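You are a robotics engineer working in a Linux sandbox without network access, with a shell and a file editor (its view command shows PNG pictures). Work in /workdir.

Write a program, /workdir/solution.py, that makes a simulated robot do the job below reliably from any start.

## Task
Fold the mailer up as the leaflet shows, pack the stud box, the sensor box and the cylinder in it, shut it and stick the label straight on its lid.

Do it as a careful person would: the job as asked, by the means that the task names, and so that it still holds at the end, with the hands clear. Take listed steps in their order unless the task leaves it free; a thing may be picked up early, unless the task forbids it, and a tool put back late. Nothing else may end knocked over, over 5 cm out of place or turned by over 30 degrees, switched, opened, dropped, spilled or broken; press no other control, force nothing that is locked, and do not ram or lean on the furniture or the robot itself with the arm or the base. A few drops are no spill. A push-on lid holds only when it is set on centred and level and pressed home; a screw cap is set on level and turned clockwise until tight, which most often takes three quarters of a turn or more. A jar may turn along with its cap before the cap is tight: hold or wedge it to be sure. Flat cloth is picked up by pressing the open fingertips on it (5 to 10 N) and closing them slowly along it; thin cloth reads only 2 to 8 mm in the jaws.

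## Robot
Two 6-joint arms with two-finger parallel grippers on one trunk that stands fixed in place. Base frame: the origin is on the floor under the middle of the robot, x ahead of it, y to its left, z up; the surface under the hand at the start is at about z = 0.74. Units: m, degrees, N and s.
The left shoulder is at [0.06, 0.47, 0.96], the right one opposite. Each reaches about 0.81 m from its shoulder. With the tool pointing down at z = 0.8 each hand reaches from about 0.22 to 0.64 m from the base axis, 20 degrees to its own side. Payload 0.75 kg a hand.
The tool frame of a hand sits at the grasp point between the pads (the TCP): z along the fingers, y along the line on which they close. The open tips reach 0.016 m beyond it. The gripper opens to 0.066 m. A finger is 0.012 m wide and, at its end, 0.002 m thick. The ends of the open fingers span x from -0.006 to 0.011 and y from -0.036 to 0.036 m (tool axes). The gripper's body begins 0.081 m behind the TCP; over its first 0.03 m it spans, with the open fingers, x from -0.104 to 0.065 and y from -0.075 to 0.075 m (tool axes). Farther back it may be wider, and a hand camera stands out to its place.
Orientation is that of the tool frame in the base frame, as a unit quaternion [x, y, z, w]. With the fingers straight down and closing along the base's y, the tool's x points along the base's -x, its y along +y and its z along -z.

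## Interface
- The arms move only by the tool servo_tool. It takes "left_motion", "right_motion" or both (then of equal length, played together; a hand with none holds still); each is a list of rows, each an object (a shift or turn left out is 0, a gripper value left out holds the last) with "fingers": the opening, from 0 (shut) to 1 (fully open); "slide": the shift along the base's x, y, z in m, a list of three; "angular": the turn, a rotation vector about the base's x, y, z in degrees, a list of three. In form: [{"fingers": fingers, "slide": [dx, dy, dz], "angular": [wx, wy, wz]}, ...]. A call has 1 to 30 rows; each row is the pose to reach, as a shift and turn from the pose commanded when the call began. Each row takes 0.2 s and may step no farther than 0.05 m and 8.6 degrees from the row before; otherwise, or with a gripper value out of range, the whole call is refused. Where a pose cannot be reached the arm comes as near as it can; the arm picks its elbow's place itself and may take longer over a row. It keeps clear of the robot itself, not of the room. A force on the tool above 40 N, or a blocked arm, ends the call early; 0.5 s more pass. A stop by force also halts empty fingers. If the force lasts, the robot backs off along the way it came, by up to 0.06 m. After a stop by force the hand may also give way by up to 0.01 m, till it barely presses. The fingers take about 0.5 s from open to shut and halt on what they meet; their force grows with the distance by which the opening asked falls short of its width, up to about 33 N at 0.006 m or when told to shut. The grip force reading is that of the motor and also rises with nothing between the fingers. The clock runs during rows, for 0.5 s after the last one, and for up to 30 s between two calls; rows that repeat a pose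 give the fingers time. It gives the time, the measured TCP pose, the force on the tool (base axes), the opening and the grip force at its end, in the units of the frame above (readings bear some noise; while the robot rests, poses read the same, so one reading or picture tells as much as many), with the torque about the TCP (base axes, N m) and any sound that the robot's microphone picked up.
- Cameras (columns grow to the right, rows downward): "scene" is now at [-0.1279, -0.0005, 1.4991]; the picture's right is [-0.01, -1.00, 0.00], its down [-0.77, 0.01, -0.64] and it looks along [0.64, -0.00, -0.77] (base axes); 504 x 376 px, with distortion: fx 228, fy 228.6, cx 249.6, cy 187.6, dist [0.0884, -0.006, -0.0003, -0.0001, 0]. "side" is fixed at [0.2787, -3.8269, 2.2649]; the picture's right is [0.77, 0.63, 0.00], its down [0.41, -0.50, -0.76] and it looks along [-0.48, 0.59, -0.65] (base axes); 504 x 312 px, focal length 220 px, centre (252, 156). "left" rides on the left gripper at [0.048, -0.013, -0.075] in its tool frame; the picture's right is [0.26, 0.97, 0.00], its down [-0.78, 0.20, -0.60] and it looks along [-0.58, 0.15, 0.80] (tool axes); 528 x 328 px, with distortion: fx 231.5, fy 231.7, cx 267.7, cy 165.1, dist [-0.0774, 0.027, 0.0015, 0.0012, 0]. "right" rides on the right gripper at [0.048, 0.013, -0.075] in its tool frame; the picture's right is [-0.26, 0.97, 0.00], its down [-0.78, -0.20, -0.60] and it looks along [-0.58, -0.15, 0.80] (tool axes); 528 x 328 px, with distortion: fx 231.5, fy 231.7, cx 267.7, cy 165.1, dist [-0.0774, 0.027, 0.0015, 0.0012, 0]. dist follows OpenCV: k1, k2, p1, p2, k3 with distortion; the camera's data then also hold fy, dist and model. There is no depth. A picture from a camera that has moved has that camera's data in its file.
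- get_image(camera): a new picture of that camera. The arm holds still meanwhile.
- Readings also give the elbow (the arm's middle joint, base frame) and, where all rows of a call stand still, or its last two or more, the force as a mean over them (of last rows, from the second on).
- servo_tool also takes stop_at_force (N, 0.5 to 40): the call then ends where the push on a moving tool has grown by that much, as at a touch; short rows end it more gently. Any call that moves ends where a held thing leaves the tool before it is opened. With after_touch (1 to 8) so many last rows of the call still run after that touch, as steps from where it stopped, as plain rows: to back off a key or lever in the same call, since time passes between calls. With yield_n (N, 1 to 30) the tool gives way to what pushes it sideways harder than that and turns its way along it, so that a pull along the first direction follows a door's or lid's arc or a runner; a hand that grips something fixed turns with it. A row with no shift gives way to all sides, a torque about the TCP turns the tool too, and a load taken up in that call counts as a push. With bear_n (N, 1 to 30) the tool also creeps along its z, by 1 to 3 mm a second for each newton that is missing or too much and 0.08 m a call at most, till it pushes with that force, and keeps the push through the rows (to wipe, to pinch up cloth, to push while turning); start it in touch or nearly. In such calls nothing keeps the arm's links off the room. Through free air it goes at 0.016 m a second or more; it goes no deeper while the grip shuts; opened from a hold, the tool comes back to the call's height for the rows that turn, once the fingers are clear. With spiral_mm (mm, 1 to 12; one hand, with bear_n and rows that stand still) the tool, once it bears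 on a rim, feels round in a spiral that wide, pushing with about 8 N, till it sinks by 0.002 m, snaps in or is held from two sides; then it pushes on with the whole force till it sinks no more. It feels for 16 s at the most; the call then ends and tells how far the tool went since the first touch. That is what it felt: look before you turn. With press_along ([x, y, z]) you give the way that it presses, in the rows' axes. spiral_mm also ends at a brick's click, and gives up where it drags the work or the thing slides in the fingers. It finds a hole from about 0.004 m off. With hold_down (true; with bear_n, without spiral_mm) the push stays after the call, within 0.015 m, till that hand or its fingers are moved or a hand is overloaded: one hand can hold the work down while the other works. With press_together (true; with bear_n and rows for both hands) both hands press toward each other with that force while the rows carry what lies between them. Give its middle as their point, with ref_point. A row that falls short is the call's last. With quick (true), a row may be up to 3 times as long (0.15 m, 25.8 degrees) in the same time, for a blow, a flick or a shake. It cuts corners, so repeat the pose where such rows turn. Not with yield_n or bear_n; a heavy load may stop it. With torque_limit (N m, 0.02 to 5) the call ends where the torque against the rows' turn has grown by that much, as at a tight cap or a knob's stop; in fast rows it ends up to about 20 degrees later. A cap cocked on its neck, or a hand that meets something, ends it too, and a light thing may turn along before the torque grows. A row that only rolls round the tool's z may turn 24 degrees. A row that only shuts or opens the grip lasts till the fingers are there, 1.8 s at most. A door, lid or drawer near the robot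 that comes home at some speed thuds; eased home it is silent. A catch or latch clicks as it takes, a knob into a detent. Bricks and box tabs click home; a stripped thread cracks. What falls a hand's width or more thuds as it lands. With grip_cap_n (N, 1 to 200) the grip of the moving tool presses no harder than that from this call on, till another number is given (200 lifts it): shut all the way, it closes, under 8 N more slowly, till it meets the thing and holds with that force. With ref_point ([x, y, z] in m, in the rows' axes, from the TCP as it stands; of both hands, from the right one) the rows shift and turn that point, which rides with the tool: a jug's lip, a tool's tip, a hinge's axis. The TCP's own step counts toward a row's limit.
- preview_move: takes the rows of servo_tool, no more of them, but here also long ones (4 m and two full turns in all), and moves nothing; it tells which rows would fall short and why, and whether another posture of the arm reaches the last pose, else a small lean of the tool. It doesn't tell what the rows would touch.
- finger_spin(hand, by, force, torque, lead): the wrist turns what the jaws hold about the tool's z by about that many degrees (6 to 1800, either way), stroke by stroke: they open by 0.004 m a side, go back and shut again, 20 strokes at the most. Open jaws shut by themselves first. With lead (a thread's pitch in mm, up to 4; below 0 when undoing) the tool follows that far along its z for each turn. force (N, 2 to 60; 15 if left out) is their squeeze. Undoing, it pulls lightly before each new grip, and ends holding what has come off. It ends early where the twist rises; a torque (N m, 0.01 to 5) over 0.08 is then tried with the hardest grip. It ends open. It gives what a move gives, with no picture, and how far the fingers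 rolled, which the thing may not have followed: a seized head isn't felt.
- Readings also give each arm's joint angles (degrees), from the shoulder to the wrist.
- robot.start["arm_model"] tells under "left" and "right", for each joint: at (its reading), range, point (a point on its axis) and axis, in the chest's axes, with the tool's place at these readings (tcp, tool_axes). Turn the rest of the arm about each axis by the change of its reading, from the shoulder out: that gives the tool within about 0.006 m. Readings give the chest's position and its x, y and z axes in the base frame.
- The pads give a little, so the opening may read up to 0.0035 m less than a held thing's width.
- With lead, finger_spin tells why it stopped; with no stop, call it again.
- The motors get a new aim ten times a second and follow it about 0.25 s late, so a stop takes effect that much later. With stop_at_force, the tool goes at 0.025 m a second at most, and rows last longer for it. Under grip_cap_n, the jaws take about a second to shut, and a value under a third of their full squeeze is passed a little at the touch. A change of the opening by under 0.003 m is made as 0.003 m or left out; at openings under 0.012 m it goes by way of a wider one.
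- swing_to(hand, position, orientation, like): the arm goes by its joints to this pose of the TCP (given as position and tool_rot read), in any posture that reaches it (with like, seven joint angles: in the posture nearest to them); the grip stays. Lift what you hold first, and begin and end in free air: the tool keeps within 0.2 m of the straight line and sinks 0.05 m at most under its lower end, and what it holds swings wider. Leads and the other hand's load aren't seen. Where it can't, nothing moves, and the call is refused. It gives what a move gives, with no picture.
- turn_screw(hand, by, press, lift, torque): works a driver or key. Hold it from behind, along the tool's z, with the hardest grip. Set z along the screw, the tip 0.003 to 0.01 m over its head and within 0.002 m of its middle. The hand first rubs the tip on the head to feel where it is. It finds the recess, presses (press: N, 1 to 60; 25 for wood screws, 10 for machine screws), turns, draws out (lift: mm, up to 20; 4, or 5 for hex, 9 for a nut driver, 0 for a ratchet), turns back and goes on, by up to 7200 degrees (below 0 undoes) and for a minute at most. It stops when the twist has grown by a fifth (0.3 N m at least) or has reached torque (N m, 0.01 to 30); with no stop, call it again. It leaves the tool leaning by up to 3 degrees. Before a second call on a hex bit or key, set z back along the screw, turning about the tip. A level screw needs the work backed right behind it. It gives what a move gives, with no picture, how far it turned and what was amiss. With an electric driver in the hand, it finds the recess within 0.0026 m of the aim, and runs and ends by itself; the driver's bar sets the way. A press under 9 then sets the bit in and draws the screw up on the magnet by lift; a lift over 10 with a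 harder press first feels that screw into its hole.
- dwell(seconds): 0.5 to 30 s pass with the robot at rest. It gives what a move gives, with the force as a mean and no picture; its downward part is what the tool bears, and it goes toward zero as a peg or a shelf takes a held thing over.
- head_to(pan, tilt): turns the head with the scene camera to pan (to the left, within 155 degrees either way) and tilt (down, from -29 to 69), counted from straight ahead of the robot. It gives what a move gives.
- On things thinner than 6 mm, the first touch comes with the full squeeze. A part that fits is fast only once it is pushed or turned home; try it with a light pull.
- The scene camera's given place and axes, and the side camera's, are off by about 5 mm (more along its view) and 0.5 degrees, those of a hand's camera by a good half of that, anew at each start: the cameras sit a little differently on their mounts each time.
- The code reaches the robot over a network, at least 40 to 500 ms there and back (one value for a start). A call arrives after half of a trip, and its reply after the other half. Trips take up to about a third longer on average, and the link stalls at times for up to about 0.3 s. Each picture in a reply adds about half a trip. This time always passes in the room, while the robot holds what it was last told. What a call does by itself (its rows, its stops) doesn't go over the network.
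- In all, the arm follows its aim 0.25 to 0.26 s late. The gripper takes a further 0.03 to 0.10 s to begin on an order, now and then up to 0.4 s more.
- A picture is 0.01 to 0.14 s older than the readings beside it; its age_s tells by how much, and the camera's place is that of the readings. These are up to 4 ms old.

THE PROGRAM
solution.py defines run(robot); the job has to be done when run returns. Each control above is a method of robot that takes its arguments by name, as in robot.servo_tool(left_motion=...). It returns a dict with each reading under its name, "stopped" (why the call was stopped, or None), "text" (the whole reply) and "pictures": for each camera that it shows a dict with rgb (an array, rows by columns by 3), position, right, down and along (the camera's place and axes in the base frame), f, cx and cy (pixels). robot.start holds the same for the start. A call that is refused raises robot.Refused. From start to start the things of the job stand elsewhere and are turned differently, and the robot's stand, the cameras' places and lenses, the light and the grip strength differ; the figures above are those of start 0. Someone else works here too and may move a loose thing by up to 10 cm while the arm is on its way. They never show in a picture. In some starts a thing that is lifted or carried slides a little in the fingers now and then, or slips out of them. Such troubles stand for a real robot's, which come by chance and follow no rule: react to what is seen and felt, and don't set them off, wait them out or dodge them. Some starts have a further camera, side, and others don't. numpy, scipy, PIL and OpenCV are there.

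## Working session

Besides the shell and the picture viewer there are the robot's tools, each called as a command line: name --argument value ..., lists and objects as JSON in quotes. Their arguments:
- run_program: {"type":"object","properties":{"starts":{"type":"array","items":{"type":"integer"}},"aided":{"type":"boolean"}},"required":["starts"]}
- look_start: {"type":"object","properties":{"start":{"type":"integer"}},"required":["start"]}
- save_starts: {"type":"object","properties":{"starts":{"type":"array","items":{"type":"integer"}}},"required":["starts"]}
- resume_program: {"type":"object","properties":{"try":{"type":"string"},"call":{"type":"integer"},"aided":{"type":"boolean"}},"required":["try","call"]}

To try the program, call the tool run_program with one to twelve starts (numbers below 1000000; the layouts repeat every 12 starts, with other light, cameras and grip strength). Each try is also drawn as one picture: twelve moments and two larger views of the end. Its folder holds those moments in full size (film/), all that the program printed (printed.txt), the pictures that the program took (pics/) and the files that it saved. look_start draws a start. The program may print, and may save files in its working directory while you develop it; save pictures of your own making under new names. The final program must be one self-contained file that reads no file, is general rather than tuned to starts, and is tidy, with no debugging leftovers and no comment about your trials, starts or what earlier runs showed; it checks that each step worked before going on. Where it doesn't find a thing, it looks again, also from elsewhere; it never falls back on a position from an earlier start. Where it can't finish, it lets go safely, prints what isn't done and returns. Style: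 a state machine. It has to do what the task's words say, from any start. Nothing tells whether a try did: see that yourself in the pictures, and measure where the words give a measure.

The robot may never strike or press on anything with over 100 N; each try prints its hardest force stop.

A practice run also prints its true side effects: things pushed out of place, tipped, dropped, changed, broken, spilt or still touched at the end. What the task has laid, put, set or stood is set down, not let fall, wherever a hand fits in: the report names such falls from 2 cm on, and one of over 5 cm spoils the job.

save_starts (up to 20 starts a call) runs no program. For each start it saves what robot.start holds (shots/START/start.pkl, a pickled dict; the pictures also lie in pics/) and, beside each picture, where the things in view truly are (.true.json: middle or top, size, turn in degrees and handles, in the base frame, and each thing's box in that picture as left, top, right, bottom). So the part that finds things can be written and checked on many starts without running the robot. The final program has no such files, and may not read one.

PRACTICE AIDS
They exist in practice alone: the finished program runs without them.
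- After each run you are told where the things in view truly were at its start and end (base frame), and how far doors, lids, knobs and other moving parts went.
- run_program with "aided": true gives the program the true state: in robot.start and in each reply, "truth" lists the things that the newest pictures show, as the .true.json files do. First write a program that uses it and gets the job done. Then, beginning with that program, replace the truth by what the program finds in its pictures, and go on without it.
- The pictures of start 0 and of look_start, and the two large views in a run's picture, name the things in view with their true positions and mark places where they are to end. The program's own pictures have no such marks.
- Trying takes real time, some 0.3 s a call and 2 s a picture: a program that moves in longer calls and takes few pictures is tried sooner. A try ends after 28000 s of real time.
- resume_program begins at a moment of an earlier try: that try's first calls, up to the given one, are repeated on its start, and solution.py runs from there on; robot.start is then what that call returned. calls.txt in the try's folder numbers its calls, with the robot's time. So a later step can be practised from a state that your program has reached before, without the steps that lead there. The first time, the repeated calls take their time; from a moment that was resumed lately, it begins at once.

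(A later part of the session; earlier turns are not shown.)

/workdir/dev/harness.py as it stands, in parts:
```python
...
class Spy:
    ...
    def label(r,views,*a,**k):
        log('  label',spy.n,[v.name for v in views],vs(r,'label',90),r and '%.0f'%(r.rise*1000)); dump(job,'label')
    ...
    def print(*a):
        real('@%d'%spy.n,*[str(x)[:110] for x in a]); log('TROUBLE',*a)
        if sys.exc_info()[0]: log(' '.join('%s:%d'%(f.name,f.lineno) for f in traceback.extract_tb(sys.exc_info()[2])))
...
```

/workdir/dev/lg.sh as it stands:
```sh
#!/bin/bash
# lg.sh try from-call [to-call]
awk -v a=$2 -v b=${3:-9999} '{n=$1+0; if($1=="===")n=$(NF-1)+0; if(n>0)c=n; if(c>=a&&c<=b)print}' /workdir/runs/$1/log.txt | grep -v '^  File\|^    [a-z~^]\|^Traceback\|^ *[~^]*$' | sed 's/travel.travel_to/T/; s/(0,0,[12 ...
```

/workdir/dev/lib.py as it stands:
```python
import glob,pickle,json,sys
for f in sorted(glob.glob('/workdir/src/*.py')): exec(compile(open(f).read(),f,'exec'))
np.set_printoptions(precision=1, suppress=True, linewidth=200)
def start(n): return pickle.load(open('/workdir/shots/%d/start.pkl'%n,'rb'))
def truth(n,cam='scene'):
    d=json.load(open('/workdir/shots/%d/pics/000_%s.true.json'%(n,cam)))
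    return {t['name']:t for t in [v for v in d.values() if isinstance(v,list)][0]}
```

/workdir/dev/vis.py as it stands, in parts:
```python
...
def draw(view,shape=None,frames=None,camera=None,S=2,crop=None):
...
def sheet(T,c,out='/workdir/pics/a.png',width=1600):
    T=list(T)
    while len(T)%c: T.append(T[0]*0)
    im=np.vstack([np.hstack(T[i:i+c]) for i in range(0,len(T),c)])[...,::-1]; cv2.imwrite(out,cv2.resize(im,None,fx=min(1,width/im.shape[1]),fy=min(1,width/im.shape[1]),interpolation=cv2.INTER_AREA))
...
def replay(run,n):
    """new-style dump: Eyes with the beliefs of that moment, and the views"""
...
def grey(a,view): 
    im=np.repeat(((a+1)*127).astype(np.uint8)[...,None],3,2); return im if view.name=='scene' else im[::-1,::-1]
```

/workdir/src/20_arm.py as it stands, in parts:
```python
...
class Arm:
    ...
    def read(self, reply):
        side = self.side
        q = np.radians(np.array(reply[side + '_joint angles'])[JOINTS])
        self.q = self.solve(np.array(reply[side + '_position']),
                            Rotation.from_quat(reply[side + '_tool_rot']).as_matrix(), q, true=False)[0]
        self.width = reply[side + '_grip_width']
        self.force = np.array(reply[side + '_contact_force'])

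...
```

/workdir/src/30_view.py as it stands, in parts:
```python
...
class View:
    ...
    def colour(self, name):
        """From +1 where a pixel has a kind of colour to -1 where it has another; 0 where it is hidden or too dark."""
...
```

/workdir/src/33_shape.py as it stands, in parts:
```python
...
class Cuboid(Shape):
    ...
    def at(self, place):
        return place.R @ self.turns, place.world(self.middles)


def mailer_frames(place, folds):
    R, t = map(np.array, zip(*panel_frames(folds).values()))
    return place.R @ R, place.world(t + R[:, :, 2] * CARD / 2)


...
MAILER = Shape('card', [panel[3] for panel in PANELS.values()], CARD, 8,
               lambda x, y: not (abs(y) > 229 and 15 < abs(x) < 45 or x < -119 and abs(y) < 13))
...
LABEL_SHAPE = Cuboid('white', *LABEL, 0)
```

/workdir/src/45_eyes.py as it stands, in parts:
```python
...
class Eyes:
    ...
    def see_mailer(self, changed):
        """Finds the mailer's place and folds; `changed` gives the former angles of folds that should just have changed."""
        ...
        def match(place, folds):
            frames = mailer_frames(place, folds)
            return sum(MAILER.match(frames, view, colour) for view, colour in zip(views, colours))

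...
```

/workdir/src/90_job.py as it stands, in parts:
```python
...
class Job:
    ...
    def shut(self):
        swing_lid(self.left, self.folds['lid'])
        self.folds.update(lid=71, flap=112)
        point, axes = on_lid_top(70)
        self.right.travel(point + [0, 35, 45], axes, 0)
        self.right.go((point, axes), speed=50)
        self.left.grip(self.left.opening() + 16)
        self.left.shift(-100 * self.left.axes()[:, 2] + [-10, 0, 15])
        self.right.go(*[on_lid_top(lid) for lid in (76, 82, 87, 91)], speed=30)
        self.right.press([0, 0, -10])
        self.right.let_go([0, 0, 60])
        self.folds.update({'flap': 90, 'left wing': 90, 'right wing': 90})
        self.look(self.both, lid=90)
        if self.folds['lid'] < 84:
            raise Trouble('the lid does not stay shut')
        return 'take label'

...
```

```bash
cd /workdir && cat dev/v33.py; grep -h "  label " runs/092_start1*/log.txt | awk '{print}' | head -0; for s in 122 124 125 126 127 129 130 131; do echo "--- $s"; grep "  label " runs/092_start$s/log.txt | sed -n '3,7p'; done
```

```text
exec(open('/workdir/dev/vis.py').read())
T=[]
for run,n in (('122',582),('126',591),('130',0),('124',588)):
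    if not n:
        n=[int(f[-8:-4]) for f in sorted(glob.glob('runs/092_start130/see_06*.pkl')) if load('092_start130',int(f[-8:-4]))['tag']=='label' and load('092_start130',int(f[-8:-4]))['views'][0][0]=='right' and len(load('092_start130',int(f[-8:-4]))['views'])==2][0]
    d,E,V=replay('092_start'+run,n); sh=LABEL_SHAPE; g=label_goal(E.bench.mailer.place).shifted(0,0,0,.045); t=d['truth']['label']
    print(n,[v.name for v in V],g,g.local(t['centre']),t['yaw']+90-g.angle,t['tilt'],t['n'])
    T+=[draw(V[0],S=1,frames=sh.at(g)),draw(V[-1],sh,sh.at(g),S=1)]
sheet([cv2.resize(t,(528,328)) for t in T],2,width=1100)
--- 122
  label 567 ['scene'] (0.4507, -0.2876, -9.3) true(-1,-0,-0,a0.3,t0) 75
  label 570 ['right'] (0.4440, -0.2920, -9.1) true(5,5,1,a0.1,t0) 74
  label 582 ['scene'] None None
  label 585 ['scene'] (0.5930, -0.1154, 0.1) true(-293,-332,125,a-77.1,t88) 75
  label 588 ['right'] None None
--- 124
  label 570 ['scene'] (0.2620, -0.2605, -13.8) true(3,2,-0,a0.8,t0) 75
  label 576 ['left'] (0.2721, -0.2691, -12.6) true(-8,8,-2,a-0.4,t0) 77
  label 588 ['scene'] None None
  label 591 ['scene'] (0.6116, -0.1520, -7.3) true(-384,564,138,a-87.7,t90) 75
  label 594 ['right'] None None
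--- 125
  label 523 ['scene'] (0.3940, -0.2570, 3.0) true(-2,3,-0,a-1.0,t0) 75
  label 526 ['right'] (0.3948, -0.2604, 2.1) true(-2,6,-2,a-0.1,t0) 77
  label 545 ['scene'] (0.6130, -0.1309, -1.3) true(-224,-140,1,a10.3,t11) 75
  label 548 ['right'] None None
  label 562 ['scene'] (0.6131, -0.1306, -1.4) true(-224,-140,1,a10.4,t11) 75
--- 126
  label 576 ['scene'] (0.5326, -0.3012, 35.6) true(4,3,-0,a1.4,t0) 75
  label 579 ['right'] (0.5291, -0.3035, 36.3) true(8,3,1,a0.7,t0) 74
  label 591 ['scene'] None None
  label 595 ['scene'] None None
  label 604 ['right', 'scene', 'right', 'scene', 'right', 'scene'] None None
--- 127
  label 545 ['scene'] (0.3252, -0.2848, 6.5) true(6,1,-0,a1.5,t0) 75
  label 548 ['right'] (0.3240, -0.2890, 6.0) true(7,6,-3,a2.0,t0) 78
  label 567 ['scene'] (0.3252, -0.2848, 6.6) true(6,1,-0,a1.4,t0) 75
  label 570 ['right'] (0.3240, -0.2898, 5.9) true(7,6,-3,a2.1,t0) 78
  label 588 ['scene'] (0.3249, -0.2849, 6.5) true(6,2,-0,a1.5,t0) 75
--- 129
  label 546 ['scene'] (0.3087, -0.3238, 1.3) true(-3,1,-0,a0.7,t0) 75
  label 549 ['right'] (0.3023, -0.3241, 1.9) true(4,1,-0,a0.1,t0) 75
  label 569 ['scene'] (0.3084, -0.3244, 2.8) true(-3,2,-0,a-0.8,t0) 75
  label 572 ['right'] (0.3027, -0.3258, 1.7) true(3,3,-1,a0.3,t0) 76
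  label 591 ['scene'] (0.3081, -0.3245, 2.9) true(-3,2,-0,a-0.9,t0) 75
--- 130
  label 574 ['scene'] (0.4151, -0.2644, -35.1) true(0,0,-0,a-0.9,t0) 75
  label 577 ['right'] None None
  label 585 ['scene'] (0.4152, -0.2645, -35.1) true(0,0,-0,a-0.9,t0) 75
  label 588 ['right'] None None
  label 596 ['scene'] (0.4151, -0.2645, -35.1) true(0,1,-0,a-0.9,t0) 75
--- 131
  label 564 ['scene'] (0.2829, -0.2772, 8.1) true(0,1,-0,a-0.1,t0) 75
  label 567 ['right'] (0.2775, -0.2775, 7.8) true(6,1,-1,a0.2,t0) 76
  label 587 ['scene'] (0.5988, -0.3288, -3.1) true(-341,-60,-75,a79.1,t0) 75
  label 590 ['right'] None None
  label 604 ['scene'] (0.5988, -0.3287, -3.1) true(-341,-60,-75,a79.1,t0) 75
```

```bash
cd /workdir && cat > dev/v34.py <<'E'
exec(open('/workdir/dev/vis.py').read())
T=[]
for run,n in (('122',570),('124',576),('125',526),('126',579),('127',548),('129',549),('130',577),('131',567)):
    d,E,V=replay('092_start'+run,n); sh=LABEL_SHAPE; g=E.bench.label.place; v=V[-1]
    T+=[draw(v,sh,sh.at(g),S=1),grey(v.colour('white'),v)]
sheet([cv2.resize(t,(528,328)) for t in T],4,width=1800)
E
python3 dev/v34.py
```

```text
(no output)
```

View /workdir/pics/a.png

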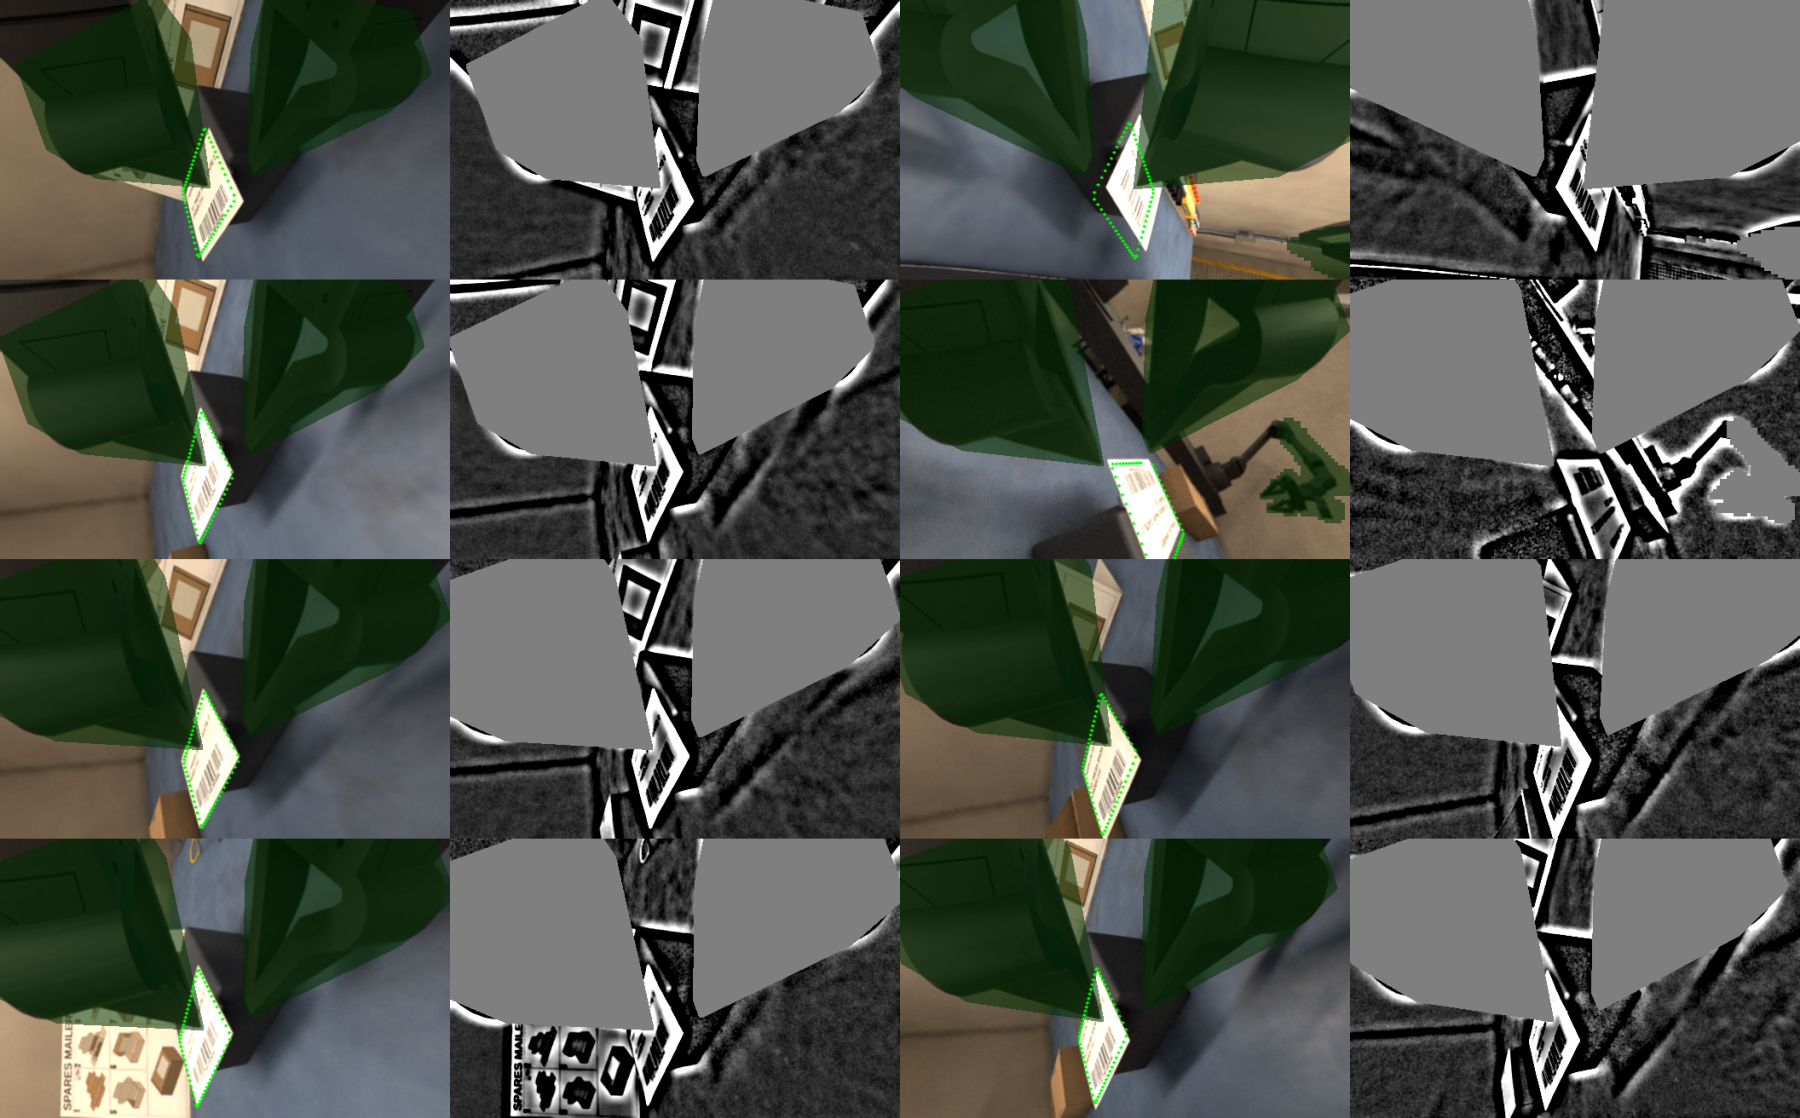

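```bash
cd /workdir && for s in 124 129; do echo "--- $s"; n=$(grep -m1 '=== flap' runs/092_start$s/log.txt | awk '{print $4}'); m=$(grep -m1 '=== take label' runs/092_start$s/log.txt | awk '{print $5}'); W=200 dev/lg.sh 092_start$s $n $m | grep -v "stops so far\|let_go\|^[0-9]* T "; done
```

```text
--- 124
=== pack call 507 t=991
=== flap call 507 t=991
512 SEE (0.3552, 0.0839, 1.0) li:-48 ; m(-0,0,1,a0,t0)  | 
515 flap.fold_flap m(-0,0,1,a0,t0)  | l(167,52,169)e(-0,-3,3)f(-6,2,2)w60
516 fold_flap.grip m(-0,0,1,a0,t0) ba=89 li=-46 | l(169,52,168)e(1,-3,3)f(-4,2,0)w2
518 flap.fold_flap m(-1,4,2,a0,t0) fl=75 Lw=-1 li=-49 | l(121,54,175)e(1,-1,1)f(-2,2,-4)w2
519 fold_flap.grip m(-1,4,1,a0,t0) fl=67 | l(121,53,176)e(1,-2,2)f(-1,1,-2)w30
520 fold_flap.back_off m(-1,4,1,a0,t0)  | l(115,153,182)e(0,-1,-1)f(3,-1,-4)w30
526 SEE (0.3545, 0.0878, 0.5) li:-49 fl:69 ; m(-1,0,1,a1,t0)  | 
=== wings call 526 t=1040
529 wings.bend_wings m(-1,0,1,a1,t0)  | l(100,107,118)e(-1,-1,5)f(-4,2,2)w60 r(100,-107,114)e(-1,1,1)f(-4,-4,2)w60
530 bend_wings.grip m(-2,-1,2,a1,t0) Lw=24 Rw=19 | l(101,106,116)e(0,-2,3)f(-2,1,1)w2 r(102,-106,113)e(1,2,0)f(1,-1,0)w4
531 wings.bend_wings m(-3,-2,2,a2,t0) Lw=44 Rw=46 | l(99,101,122)e(2,0,4)f(-2,2,0)w2 r(98,-101,118)e(1,-0,0)f(-0,-1,1)w2
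532 bend_wings.grip m(-3,-2,1,a2,t0) Lw=36 Rw=38 | l(98,100,123)e(1,-1,5)f(-3,2,1)w40 r(97,-101,118)e(0,-0,0)f(0,1,1)w40
533 wings.bend_wings m(-3,-2,1,a2,t0)  | l(59,155,165)e(-0,-2,4)f(4,-1,-2)w40 r(60,-157,161)e(0,1,0)f(4,5,-1)w40
538 SEE (0.3516, 0.0857, 1.8) li:-50 Lw:37 Rw:38 ; m  | 
541 wings.squeeze_wings m  | l(97,138,114)e(-0,-2,5)f(-3,1,1)w32 r(97,-139,112)e(-1,1,2)f(-4,-4,2)w32
542 squeeze_wings.sweep m(-0,-12,2,a3,t0) Lw=172 li=-51 Rw=172 | l(107,54,106)e(6,6,1)f(-5,13,2)w6 r(108,-53,107)e(6,-5,3)f(-9,-14,5)w9
544 squeeze_wings.sweep m(4,-21,1,a0,t0) Lw=97 Rw=98 | l(92,183,120)e(1,-2,2)f(4,-0,-4)w44 r(92,-185,116)e(1,-0,-2)f(5,1,-4)w46
549 SEE (0.3571, 0.0650, 1.7) li:-51 Lw:99 Rw:105/98 ; m(-0,-0,1,a0,t0)  | 
=== shut call 549 t=1100
553 shut.swing_lid m(-0,-0,1,a0,t0)  | l(132,60,137)e(-1,-2,3)f(-4,2,3)w66
554 swing_lid.sweep m(5,-0,1,a-2,t0) fl=102 li=59 | l(-34,56,105)e(3,-6,18)f(-2,3,17)w34
556 step.shut m(5,-0,1,a-2,t0) Li=92 | r(-13,-25,110)e(10,0,14)f(-2,-8,9)w0
557 shut.grip m(6,-0,1,a-2,t0) fl=88 li=65 | l(-35,56,104)e(2,-6,18)f(-1,1,-1)w51
558 step.shut m(6,1,1,a-3,t0) ba=91 fl=67 | l(-70,153,134)e(0,-2,2)f(2,-1,-4)w51
559 step.shut m(6,1,1,a-3,t0) fl=57 li=85 | r(-27,-23,73)e(3,2,8)f(-0,-2,7)w0
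560 shut.press m(6,1,1,a-3,t0) fl=49 fr=91 | r(-27,-23,71)e(2,2,5)f(2,2,12)w0
567 SEE (0.3628, 0.0672, -1.0) !li:88/50 !fl:87/53 ; m(-0,-1,1,a-0,t0) li=50 | 
=== take label call 567 t=1153
--- 129
=== pack call 467 t=787
=== flap call 467 t=787
472 SEE (0.3526, 0.0809, 1.0) li:-49 ; m(0,1,1,a0,t0)  | 
475 flap.fold_flap m(0,1,1,a0,t0)  | l(169,55,164)e(0,0,0)f(-6,2,2)w60
476 fold_flap.grip m(0,1,1,a0,t0)  | l(171,54,163)e(2,-1,0)f(-3,1,2)w2
478 flap.fold_flap m(-7,5,2,a-2,t0) ba=90 fl=75 | l(121,55,172)e(-1,-0,-1)f(-1,1,-3)w2
479 fold_flap.grip m(-7,5,1,a-2,t0) fl=67 | l(123,55,174)e(1,-0,1)f(-0,-0,-2)w30
480 fold_flap.back_off m(-7,5,1,a-2,t0)  | l(117,154,181)e(0,-0,-0)f(5,-1,-4)w30
486 SEE (0.3449, 0.0854, -0.9) li:-49 fl:70 ; m(1,1,1,a-0,t0)  | 
=== wings call 486 t=832
489 wings.bend_wings m(1,1,1,a-0,t0)  | l(100,106,115)e(-1,-2,2)f(-4,1,2)w60 r(99,-107,112)e(-2,1,-1)f(-3,-4,2)w60
490 bend_wings.grip m(-1,1,2,a-0,t0) Lw=23 Rw=24 | l(101,105,114)e(-0,-3,1)f(-2,1,-1)w2 r(100,-105,112)e(-1,3,-1)f(-1,-2,2)w2
491 wings.bend_wings m(-2,1,3,a-0,t1) Lw=44 Rw=46 | l(98,100,120)e(2,-1,2)f(-3,-0,-0)w2 r(97,-102,118)e(0,-0,-0)f(1,1,2)w2
492 bend_wings.grip m(-2,1,1,a-0,t0) Lw=36 Rw=38 | l(99,101,121)e(2,-1,3)f(-3,0,1)w40 r(97,-103,116)e(0,-2,-3)f(-1,0,2)w40
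493 wings.bend_wings m(-2,1,1,a-0,t0)  | l(60,156,162)e(0,-1,1)f(5,-2,-1)w40 r(59,-158,159)e(-1,0,-1)f(3,4,-2)w40
498 SEE (0.3421, 0.0851, -0.2) li:-49 Lw:37 Rw:39 ; m(1,1,1,a-1,t0)  | 
501 wings.squeeze_wings m(1,1,1,a-1,t0)  | l(96,139,111)e(-0,-1,1)f(-4,1,2)w32 r(96,-140,108)e(-1,-0,-2)f(-4,-3,2)w32
502 squeeze_wings.sweep m(-0,-12,1,a0,t0) Lw=172 Rw=172 | l(105,55,106)e(4,7,1)f(-4,12,2)w5 r(106,-53,106)e(4,-5,1)f(-8,-15,4)w9
504 squeeze_wings.sweep m(6,-124,1,a-6,t0) Lw=96 Rw=129 | l(90,185,118)e(-1,0,1)f(4,-1,-3)w43 r(88,-185,115)e(-2,-0,-3)f(5,4,-4)w44
TROUBLE wings: the mailer is not to be seen
step:2169 wings:2052 look:1701 see_mailer:2264 see_mailer:999
520 SEE (0.3275, -0.0422, -15.6) fr:89 ba:91 li:-40 fl:74/70 Lw:99 Rw:98 ; m(-1,0,1,a-0,t0)  | 
=== flap call 520 t=896
525 SEE (0.3265, -0.0437, -15.8) li:-43 ; m(-0,2,1,a-0,t0)  | 
=== wings call 525 t=902
=== shut call 525 t=902
529 shut.swing_lid m(-0,2,1,a-0,t0)  | l(121,61,145)e(-1,-1,1)f(-8,2,4)w66
530 swing_lid.sweep m(3,2,1,a-1,t0) fl=102 li=60 | l(-33,59,104)e(5,-3,17)f(0,1,14)w35
532 step.shut m(3,3,1,a-1,t0) fl=99 | r(-15,-22,112)e(8,3,16)f(2,-14,18)w0
533 shut.grip m(5,2,1,a-2,t0) fl=83 li=69 | l(-39,61,90)e(-2,-1,3)f(-2,1,1)w52
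534 step.shut m(5,3,1,a-2,t0) fl=68 | l(-71,154,131)e(-1,-1,-0)f(2,-1,-4)w51
535 step.shut m(5,3,1,a-2,t0) fl=51 li=86 | r(-28,-24,72)e(1,1,7)f(1,-3,11)w0
536 shut.press m(5,3,1,a-2,t0) fl=45 | r(-28,-24,71)e(1,1,6)f(2,0,16)w0
543 SEE (0.3444, -0.0647, -5.4) !li:88/49 !fl:86/63 ; m(-1,3,1,a-1,t0) fl=63 li=49 | 
=== take label call 543 t=950
```

```bash
cd /workdir && for s in 122 125 126 127 130 131; do echo "--- $s"; n=$(grep -m1 '=== wings' runs/092_start$s/log.txt | awk '{print $4}'); m=$(grep -m1 '=== take label' runs/092_start$s/log.txt | awk '{print $5}'); W=200 dev/lg.sh 092_start$s $n $m | grep  "squeeze_wings.sweep\|swing_lid.sweep\|step.shut\|TROUBLE\|SEE.*Lw:[89]"; done
```

```text
--- 122
539 squeeze_wings.sweep m(0,-2,2,a1,t1) Lw=172 Rw=172 | l(103,55,107)e(3,6,1)f(-6,12,5)w7 r(106,-54,106)e(6,-6,-1)f(-7,-15,5)w7
541 squeeze_wings.sweep m(1,-2,1,a0,t0) Lw=95 Rw=96 | l(87,184,118)e(-1,-1,-1)f(5,-0,-4)w44 r(88,-185,116)e(-0,0,-3)f(4,3,-4)w46
546 SEE (0.3449, 0.0866, -1.2) li:-47 Lw:97 !Rw:108/96 ; m(-0,-0,1,a0,t0)  | 
551 swing_lid.sweep m(-1,-11,1,a-3,t0) fl=110 li=68 | l(-38,60,91)e(-1,-2,4)f(1,0,4)w32
553 step.shut m(0,-10,1,a-4,t0) fl=106 | r(-23,-25,98)e(-0,0,2)f(-2,-8,3)w0
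555 step.shut m(0,-10,1,a-4,t0) ba=91 | l(-72,152,132)e(-2,-3,0)f(2,-1,-4)w48
556 step.shut m(0,-10,1,a-4,t0) fl=90 li=89 | r(-28,-23,69)e(1,2,4)f(1,1,4)w0
--- 125
495 squeeze_wings.sweep m(1,3,2,a0,t0) Lw=172 Rw=172 | l(108,57,103)e(5,9,-0)f(-5,14,4)w7 r(110,-55,103)e(7,-7,0)f(-7,-15,5)w7
497 squeeze_wings.sweep m(-5,-0,1,a3,t0) Lw=96 Rw=96 | l(91,183,116)e(-1,-2,-1)f(5,-1,-4)w44 r(90,-184,114)e(-2,1,-2)f(5,3,-4)w43
507 swing_lid.sweep m(3,1,1,a-1,t0) ba=91 fl=105 li=69 | l(-37,60,89)e(-0,-2,3)f(1,-3,3)w33
509 step.shut m(3,1,1,a-1,t0)  | r(-23,-24,98)e(0,1,2)f(-2,-5,1)w0
511 step.shut !l:deck -6 !l:left base -15 m(3,1,1,a-1,t0)  | l(-69,153,131)e(0,-1,-0)f(2,-1,-6)w49
512 step.shut m(3,1,1,a-1,t0) fl=91 li=89 | r(-28,-24,68)e(1,1,3)f(1,0,3)w0
--- 126
548 squeeze_wings.sweep m(2,-0,3,a1,t1) Lw=172 Rw=172 | l(108,57,107)e(8,9,0)f(-8,16,4)w7 r(108,-57,106)e(8,-9,-1)f(-5,-17,5)w7
550 squeeze_wings.sweep m(3,1,1,a1,t0) Lw=96 Rw=96 | l(88,184,118)e(0,-1,-1)f(4,0,-3)w44 r(86,-185,114)e(-2,-0,-5)f(5,2,-4)w44
560 swing_lid.sweep m(3,1,1,a-1,t0) fl=108 li=69 | l(-37,60,89)e(1,-2,3)f(-1,-0,3)w32
562 step.shut m(4,1,1,a-1,t0) fl=105 | r(-22,-25,98)e(1,0,2)f(-2,-5,2)w0
564 step.shut m(4,1,1,a-1,t0) ba=91 | l(-69,155,133)e(1,-0,2)f(2,-1,-5)w48
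565 step.shut m(4,1,1,a-1,t0) fl=90 li=90 | r(-28,-24,68)e(1,1,2)f(2,1,5)w0
--- 127
517 squeeze_wings.sweep m(2,-0,2,a2,t0) Lw=172 Rw=172 | l(107,55,108)e(7,7,2)f(-5,14,3)w7 r(107,-55,110)e(7,-7,4)f(-9,-17,5)w7
519 squeeze_wings.sweep m(1,2,1,a1,t0) Lw=96 Rw=96 | l(88,184,119)e(-1,-1,1)f(4,1,-3)w44 r(88,-185,121)e(-1,0,2)f(6,2,-4)w44
529 swing_lid.sweep m(3,2,1,a1,t0) fl=104 li=68 | l(-39,60,91)e(-2,-2,5)f(-1,1,5)w32
531 step.shut m(3,2,1,a1,t0)  | r(-22,-24,100)e(1,1,4)f(-4,-6,1)w0
533 step.shut m(3,2,1,a1,t0)  | l(-72,153,133)e(-2,-2,1)f(1,-1,-5)w48
534 step.shut m(3,2,1,a1,t0) fl=94 li=86 | r(-28,-23,74)e(1,2,8)f(1,1,3)w0
--- 130
546 squeeze_wings.sweep m(1,-3,2,a1,t0) Lw=172 Rw=172 | l(106,59,111)e(8,11,2)f(-4,17,3)w6 r(105,-56,107)e(7,-8,-2)f(-9,-20,5)w7
548 squeeze_wings.sweep m(-5,2,1,a-3,t0) Lw=97 Rw=98 | l(86,184,120)e(1,-1,-0)f(4,-0,-4)w44 r(84,-184,118)e(-2,1,-2)f(4,1,-3)w44
558 swing_lid.sweep m(4,-0,1,a-1,t0) fl=104 li=68 | l(-38,60,90)e(-1,-2,3)f(0,-2,3)w34
560 step.shut m(4,-0,1,a-1,t0)  | r(-23,-24,99)e(0,1,3)f(-2,-7,2)w0
562 step.shut m(4,-0,1,a-1,t0)  | l(-71,152,137)e(-1,-2,5)f(2,-1,-4)w50
563 step.shut m(4,-0,1,a-1,t0) ba=91 fl=90 li=90 | r(-30,-23,68)e(-1,2,3)f(0,1,3)w0
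--- 131
535 squeeze_wings.sweep m(3,0,2,a0,t0) Lw=172 li=-52 Rw=172 | l(111,61,103)e(9,13,-2)f(-5,17,4)w7 r(112,-58,103)e(11,-10,-2)f(-9,-21,6)w7
537 squeeze_wings.sweep m(4,-1,1,a1,t0) Lw=96 Rw=96 | l(89,184,115)e(-1,-1,-2)f(4,-1,-3)w46 r(90,-184,115)e(-1,1,-3)f(5,3,-3)w44
547 swing_lid.sweep m(5,-1,1,a-2,t0) ba=91 fl=104 li=70 | l(-38,61,87)e(-1,-1,0)f(0,-1,3)w34
550 step.shut m(5,-1,1,a-2,t0)  | l(-39,61,86)e(-2,-1,-0)f(-0,2,-0)w33 r(-22,-23,97)e(1,2,1)f(-0,-0,2)w0
552 step.shut m(5,-1,1,a-2,t0)  | l(-68,152,133)e(2,-2,2)f(1,-2,-4)w49
553 step.shut m(5,-1,1,a-2,t0) fl=88 li=91 | r(-27,-24,66)e(2,1,0)f(1,-0,4)w0
```

```bash
cd /workdir && for s in 120 123; do echo "--- $s"; n=$(grep -m1 '=== flap' runs/092_start$s/log.txt | awk '{print $4}');  W=220 dev/lg.sh 092_start$s $n $((n+75)) | grep -v "stops so far\|let_go"; done
```

```text
--- 120
=== pack call 524 t=879
=== flap call 524 t=879
525 T m(1,1,1,a0,t0)  | l(23,234,151)e(0,-1,1)f(2,-1,-2)w66
526 T m(1,1,1,a0,t0)  | r(19,-237,150)e(2,-2,0)f(-3,-3,-0)w66
529 SEE (0.3579, 0.0798, 0.5) li:-44 ; m(1,1,1,a0,t0)  | 
531 T m(1,1,1,a0,t0)  | l(176,152,187)e(1,-1,-0)f(-6,-0,1)w60
532 flap.fold_flap m(1,1,1,a0,t0)  | l(161,54,172)e(0,-1,-1)f(-5,2,2)w60
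533 fold_flap.grip m(1,1,1,a0,t0) li=-43 | l(162,53,172)e(1,-2,-0)f(-4,1,2)w2
535 flap.fold_flap m(-3,7,2,a-2,t0) fl=75 li=-45 | l(113,55,177)e(0,0,-1)f(-1,0,-4)w2
536 fold_flap.grip m(-3,7,1,a-2,t0) fl=68 | l(114,55,179)e(1,-0,1)f(-1,-0,-2)w30
537 fold_flap.back_off m(-3,7,1,a-2,t0)  | l(107,153,186)e(-0,-1,-0)f(5,-2,-3)w30
539 T m(-3,7,1,a-2,t0)  | l(22,235,151)e(-0,0,1)f(4,1,-1)w66
540 T m(-3,7,1,a-2,t0)  | r(20,-235,150)e(2,-0,-0)f(-0,-1,0)w66
543 SEE (0.3544, 0.0856, -0.7) li:-45 fl:69 ; m(0,1,1,a-0,t0)  | 
=== wings call 543 t=923
544 T m(0,1,1,a-0,t0)  | l(71,209,142)e(0,-0,0)f(-4,0,1)w60
545 T m(0,1,1,a-0,t0)  | r(72,-210,141)e(1,-0,-1)f(-0,1,2)w60
546 wings.bend_wings m(0,1,1,a-0,t0)  | l(97,107,115)e(-0,-1,-1)f(-3,2,2)w60 r(98,-109,117)e(1,-1,1)f(-3,-4,1)w60
547 bend_wings.grip m(-1,0,2,a1,t0) Lw=18 Rw=24 | l(99,106,114)e(2,-1,-2)f(-2,2,0)w4 r(99,-107,117)e(2,1,1)f(-3,-4,4)w2
   [548] right hand out of reach, approached as far as the arm can: row 6 (row 6: the arm can't take that pose from this posture; short by 0.004 m and 2.0 degrees)
548 wings.bend_wings m(-2,0,2,a1,t0) Lw=54 Rw=52 | l(93,99,122)e(0,0,-0)f(3,0,-4)w2 r(93,-101,123)e(0,0,0)f(-1,-1,-2)w2
TROUBLE wings: a move was cut short (out of reach)
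step:2169 wings:2051 bend_wings:1533 go:1084 play:1074 played:2311 play:309 send:345
555 T m(-5,4,1,a2,t0)  | l(17,234,160)e(0,-2,10)f(-4,0,-1)w66
556 T m(-5,4,1,a2,t0)  | r(23,-230,160)e(-0,5,10)f(3,3,-2)w66
559 SEE (0.3491, 0.0896, 1.3) fr:89 ba:90 li:-39 fl:68 Lw:25 Rw:27 ; m(1,0,1,a-0,t0)  | 
=== flap call 559 t=958
560 T m(1,0,1,a-0,t0)  | l(25,232,161)e(-0,-2,11)f(5,-1,-1)w66
561 T m(1,0,1,a-0,t0)  | r(14,-231,160)e(-0,5,10)f(5,3,-0)w66
564 SEE (0.3489, 0.0897, 1.3) li:-39 ; m(1,0,1,a-0,t0)  | 
=== wings call 564 t=962
565 T m(1,0,1,a-0,t0)  | l(85,173,130)e(1,-2,10)f(-5,-0,1)w32
566 T m(1,0,1,a-0,t0)  | r(85,-170,133)e(1,5,12)f(-4,-2,3)w32
567 wings.squeeze_wings m(1,0,1,a-0,t0)  | l(88,137,128)e(0,-3,11)f(-4,1,2)w32 r(88,-134,129)e(-0,6,12)f(-4,-3,2)w32
568 squeeze_wings.sweep m(-6,11,1,a1,t0) fl=53 Lw=15 Rw=12 | l(99,54,119)e(6,6,7)f(-6,14,2)w2 r(101,-51,122)e(8,-3,9)f(-8,-16,3)w2
570 squeeze_wings.sweep m(-6,11,1,a-0,t0) Lw=19 Rw=21 | l(80,181,132)e(0,-4,8)f(1,-1,-2)w44 r(80,-181,132)e(-0,4,9)f(5,2,-3)w44
571 T m(-6,11,1,a-0,t0)  | l(26,232,161)e(1,-3,11)f(5,-0,-2)w66
572 T m(-6,11,1,a-0,t0)  | r(15,-231,160)e(-0,5,10)f(4,2,-2)w66
575 SEE (0.3412, 0.1001, 1.2) li:-42 Lw:24/19 Rw:25/21 ; m(2,1,1,a-0,t0)  | 
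TROUBLE wings: a wing does not stay up
step:2169 wings:2054
582 T m(2,1,1,a-0,t0)  | l(26,232,160)e(2,-3,10)f(1,-0,2)w66
583 T m(2,1,1,a-0,t0)  | r(17,-230,161)e(2,6,11)f(1,0,2)w66
586 SEE (0.3412, 0.1001, 1.3) fr:89 ba:90 li:-40 fl:55 Lw:22/19 Rw:24/21 ; m(2,1,1,a-0,t0)  | 
=== flap call 586 t=995
587 T m(2,1,1,a-0,t0)  | l(26,231,159)e(1,-4,9)f(-2,-0,2)w66
588 T m(2,1,1,a-0,t0)  | r(15,-230,160)e(1,5,10)f(2,-0,2)w66
591 SEE (0.3411, 0.1001, 1.2) li:-41 ; m(2,1,1,a-0,t0)  | 
593 T m(2,1,1,a-0,t0)  | l(168,151,203)e(0,-2,9)f(-6,-1,0)w60
594 flap.fold_flap m(2,1,1,a-0,t0)  | l(154,52,188)e(-0,-3,9)f(-5,1,2)w60
595 fold_flap.grip m(2,1,1,a-0,t0)  | l(155,51,188)e(1,-4,10)f(-4,1,2)w0
596 fold_flap.grip m(2,1,1,a-0,t0)  | l(155,51,188)e(1,-4,10)f(-4,2,1)w30
597 fold_flap.back_off m(2,1,1,a-0,t0)  | l(169,150,202)e(2,-2,8)f(-1,-0,-3)w30
599 T m(2,1,1,a-0,t0)  | l(26,232,160)e(1,-3,10)f(5,-0,-1)w66
--- 123
=== pack call 532 t=874
=== flap call 532 t=874
533 T m(1,2,1,a-1,t0)  | l(22,234,152)e(-0,-1,2)f(5,-1,-1)w66
534 T m(1,2,1,a-1,t0)  | r(17,-236,150)e(-0,-0,0)f(2,1,0)w66
537 SEE (0.3538, 0.0806, 0.3) li:-42 ; m(0,1,1,a-0,t0)  | 
539 T m(0,1,1,a-0,t0)  | l(172,153,193)e(1,-0,2)f(-5,1,2)w60
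540 flap.fold_flap m(0,1,1,a-0,t0)  | l(156,55,179)e(-1,-0,3)f(-4,2,2)w60
541 fold_flap.grip m(0,1,1,a-0,t0) li=-40 | l(157,54,177)e(-0,-1,2)f(-3,2,1)w2
543 flap.fold_flap m(3,1,2,a1,t0) fl=74 Lw=1 | l(111,54,181)e(2,-1,2)f(-1,1,-3)w2
544 fold_flap.grip m(3,1,1,a1,t0) fl=66 | l(110,54,181)e(1,-1,1)f(-0,-0,-3)w30
545 fold_flap.back_off m(3,1,1,a1,t0)  | l(104,154,189)e(0,-1,1)f(4,-0,-4)w30
547 T m(3,1,1,a1,t0)  | l(21,233,153)e(-1,-1,3)f(5,-0,-2)w66
548 T m(3,1,1,a1,t0)  | r(16,-235,145)e(-2,0,-5)f(-4,-2,-0)w66
551 SEE (0.3570, 0.0810, 0.6) li:-41 fl:69 ; m  | 
=== wings call 551 t=919
552 T m  | l(66,209,146)e(-0,-1,3)f(1,0,1)w60
553 T m  | r(65,-212,136)e(-1,-3,-7)f(-0,1,2)w60
554 wings.bend_wings m  | l(93,106,122)e(-1,-2,3)f(-3,2,2)w60 r(93,-109,114)e(-1,-1,-5)f(-3,-3,2)w60
555 bend_wings.grip m(-2,-1,2,a0,t0) Lw=23 Rw=18 | l(94,105,120)e(1,-3,1)f(-2,1,-0)w2 r(93,-107,115)e(-0,1,-4)f(-2,-1,2)w4
   [556] right hand out of reach, approached as far as the arm can: row 6 (row 6: the arm can't take that pose from this posture; short by 0.006 m and 2.0 degrees)
556 wings.bend_wings m(-2,0,2,a0,t0) Lw=54 Rw=45 | l(89,100,125)e(0,-0,0)f(2,2,-5)w2 r(88,-101,121)e(0,-0,-0)f(1,-2,-1)w4
TROUBLE wings: a move was cut short (out of reach)
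step:2169 wings:2051 bend_wings:1533 go:1084 play:1074 played:2311 play:309 send:345
563 T m(-5,1,1,a2,t0)  | l(22,230,163)e(0,-5,13)f(-4,-1,-1)w66
564 T m(-5,1,1,a2,t0)  | r(16,-231,159)e(-2,5,9)f(2,2,-3)w66
567 SEE (0.3516, 0.0813, 2.7) fr:89 ba:90 li:-32 fl:68 Lw:25 Rw:28/24 ; m(1,1,1,a0,t0)  | 
=== flap call 567 t=954
568 T m(1,1,1,a0,t0)  | l(31,230,163)e(0,-4,13)f(5,0,-1)w66
569 T m(1,1,1,a0,t0)  | r(10,-229,161)e(1,7,11)f(5,2,-2)w66
572 SEE (0.3516, 0.0814, 2.7) li:-32 ; m(1,1,1,a0,t0)  | 
=== wings call 572 t=958
573 T m(1,1,1,a0,t0)  | l(76,171,136)e(-0,-4,13)f(-4,0,2)w32
574 T m(1,1,1,a0,t0)  | r(77,-170,136)e(1,5,13)f(-5,-1,2)w32
575 wings.squeeze_wings m(1,1,1,a0,t0)  | l(81,136,134)e(-0,-4,13)f(-3,1,2)w32 r(81,-134,134)e(-0,6,14)f(-4,-2,2)w32
576 squeeze_wings.sweep m(-8,10,1,a0,t0) fl=43 Lw=18 Rw=12 | l(94,52,127)e(7,4,11)f(-5,17,4)w2 r(94,-51,128)e(7,-3,11)f(-7,-19,4)w2
578 squeeze_wings.sweep m(-9,6,1,a-1,t0) Lw=23 Rw=18 | l(73,181,137)e(0,-4,12)f(5,0,-3)w46 r(71,-179,135)e(-2,6,9)f(5,2,-4)w44
579 T m(-9,6,1,a-1,t0)  | l(32,229,162)e(1,-5,12)f(4,-0,-2)w66
580 T m(-9,6,1,a-1,t0)  | r(9,-231,162)e(-0,5,12)f(4,1,-3)w66
583 SEE (0.3412, 0.0864, 2.2) li:-33 Lw:25 Rw:23/18 ; m(1,1,1,a-0,t0)  | 
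TROUBLE wings: a wing does not stay up
step:2169 wings:2054
590 T m(1,1,1,a-0,t0)  | l(27,230,165)e(-2,-4,15)f(0,-1,1)w66
591 T m(1,1,1,a-0,t0)  | r(11,-231,164)e(-0,4,14)f(-1,-0,3)w66
594 SEE (0.3411, 0.0870, 2.1) fr:89 ba:89 li:-33 fl:54 Lw:24 Rw:22/18 ; m(1,0,1,a-0,t0)  | 
=== flap call 594 t=991
595 T m(1,0,1,a-0,t0)  | l(27,231,164)e(-2,-3,14)f(-2,-1,-0)w66
596 T m(1,0,1,a-0,t0)  | r(10,-232,162)e(-1,4,12)f(-2,-3,2)w66
599 SEE (0.3410, 0.0867, 2.1) li:-32 ; m(1,1,1,a-0,t0)  | 
601 T m(1,1,1,a-0,t0)  | l(148,148,220)e(0,-5,11)f(-4,0,1)w60
602 flap.fold_flap m(1,1,1,a-0,t0)  | l(136,50,203)e(-0,-5,12)f(-5,1,0)w60
603 fold_flap.grip m(1,1,1,a-0,t0)  | l(137,50,203)e(1,-5,12)f(-3,2,1)w0
604 fold_flap.grip m(1,1,1,a-0,t0)  | l(138,49,203)e(1,-6,12)f(-2,1,1)w30
605 fold_flap.back_off m(1,1,1,a-0,t0)  | l(148,149,219)e(1,-4,11)f(0,-0,-3)w30
607 T m(1,1,1,a-0,t0)  | l(28,229,162)e(-1,-5,12)f(5,-1,-1)w66
```

```bash
cd /workdir && cat > dev/v35.py <<'E'
exec(open('/workdir/dev/vis.py').read())
T=[]
for run,n in (('124',567),('129',543),('125',520)):
    d,E,V=replay('092_start'+run,n); B=E.bench; C=[v.colour('card') for v in V]
    t=d['truth']['mailer']; E.see_mailer(d['extra']); p=B.mailer.place; f=dict(B.folds)
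    print(run,d['extra'],p,{k:round(f[k]) for k in('lid','flap','left wing')})
    for flap in (90,55):
      for lid in range(40,95,5):
        fr=mailer_frames(p,{**f,'lid':lid,'flap':flap}); print(lid,flap,[round(MAILER.match(fr,v,c)) for v,c in zip(V,C)],end=';')
      print()
    T+=[draw(v,MAILER,mailer_frames(p,f),S=1) for v in V]
sheet([cv2.resize(t,(528,328)) for t in T],3,width=1500)
E
python3 dev/v35.py
```

```text
124 {'lid': 71} (0.3630, 0.0670, -1.0) {'lid': 88, 'flap': 87, 'left wing': 90}
40 90 [163, 48, 82];45 90 [168, 65, 100];50 90 [189, 88, 111];55 90 [197, 88, 86];60 90 [188, 72, 75];65 90 [187, 68, 68];70 90 [171, 71, 68];75 90 [174, 75, 76];80 90 [187, 77, 91];85 90 [206, 73, 105];90 90 [200, 75, 109];
40 55 [158, 42, 89];45 55 [160, 60, 118];50 55 [191, 94, 129];55 55 [199, 93, 95];60 55 [187, 73, 81];65 55 [192, 69, 69];70 55 [197, 69, 62];75 55 [188, 68, 66];80 55 [157, 56, 68];85 55 [152, 49, 66];90 55 [141, 55, 76];
129 {'lid': 71} (0.3443, -0.0647, -5.4) {'lid': 88, 'flap': 86, 'left wing': 89}
40 90 [162, 67, 70];45 90 [169, 81, 87];50 90 [178, 81, 102];55 90 [179, 56, 80];60 90 [178, 48, 65];65 90 [175, 42, 66];70 90 [163, 41, 68];75 90 [158, 41, 74];80 90 [175, 64, 86];85 90 [184, 93, 99];90 90 [184, 101, 95];
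40 55 [161, 66, 68];45 55 [162, 89, 95];50 55 [181, 104, 119];55 55 [181, 79, 93];60 55 [179, 64, 73];65 55 [178, 63, 69];70 55 [185, 59, 63];75 55 [178, 51, 62];80 55 [142, 44, 64];85 55 [129, 43, 63];90 55 [125, 50, 70];
125 {'lid': 71} (0.3434, 0.0801, 3.4) {'lid': 92, 'flap': 86, 'left wing': 90}
40 90 [163, 34, 47];45 90 [162, 40, 51];50 90 [166, 39, 49];55 90 [183, 42, 47];60 90 [179, 43, 51];65 90 [169, 45, 56];70 90 [158, 43, 66];75 90 [164, 45, 80];80 90 [164, 58, 97];85 90 [180, 109, 130];90 90 [192, 125, 129];
40 55 [162, 46, 50];45 55 [162, 48, 55];50 55 [169, 48, 56];55 55 [185, 43, 55];60 55 [173, 40, 55];65 55 [184, 40, 58];70 55 [172, 39, 63];75 55 [149, 41, 69];80 55 [124, 54, 80];85 55 [129, 91, 108];90 55 [138, 108, 109];
```

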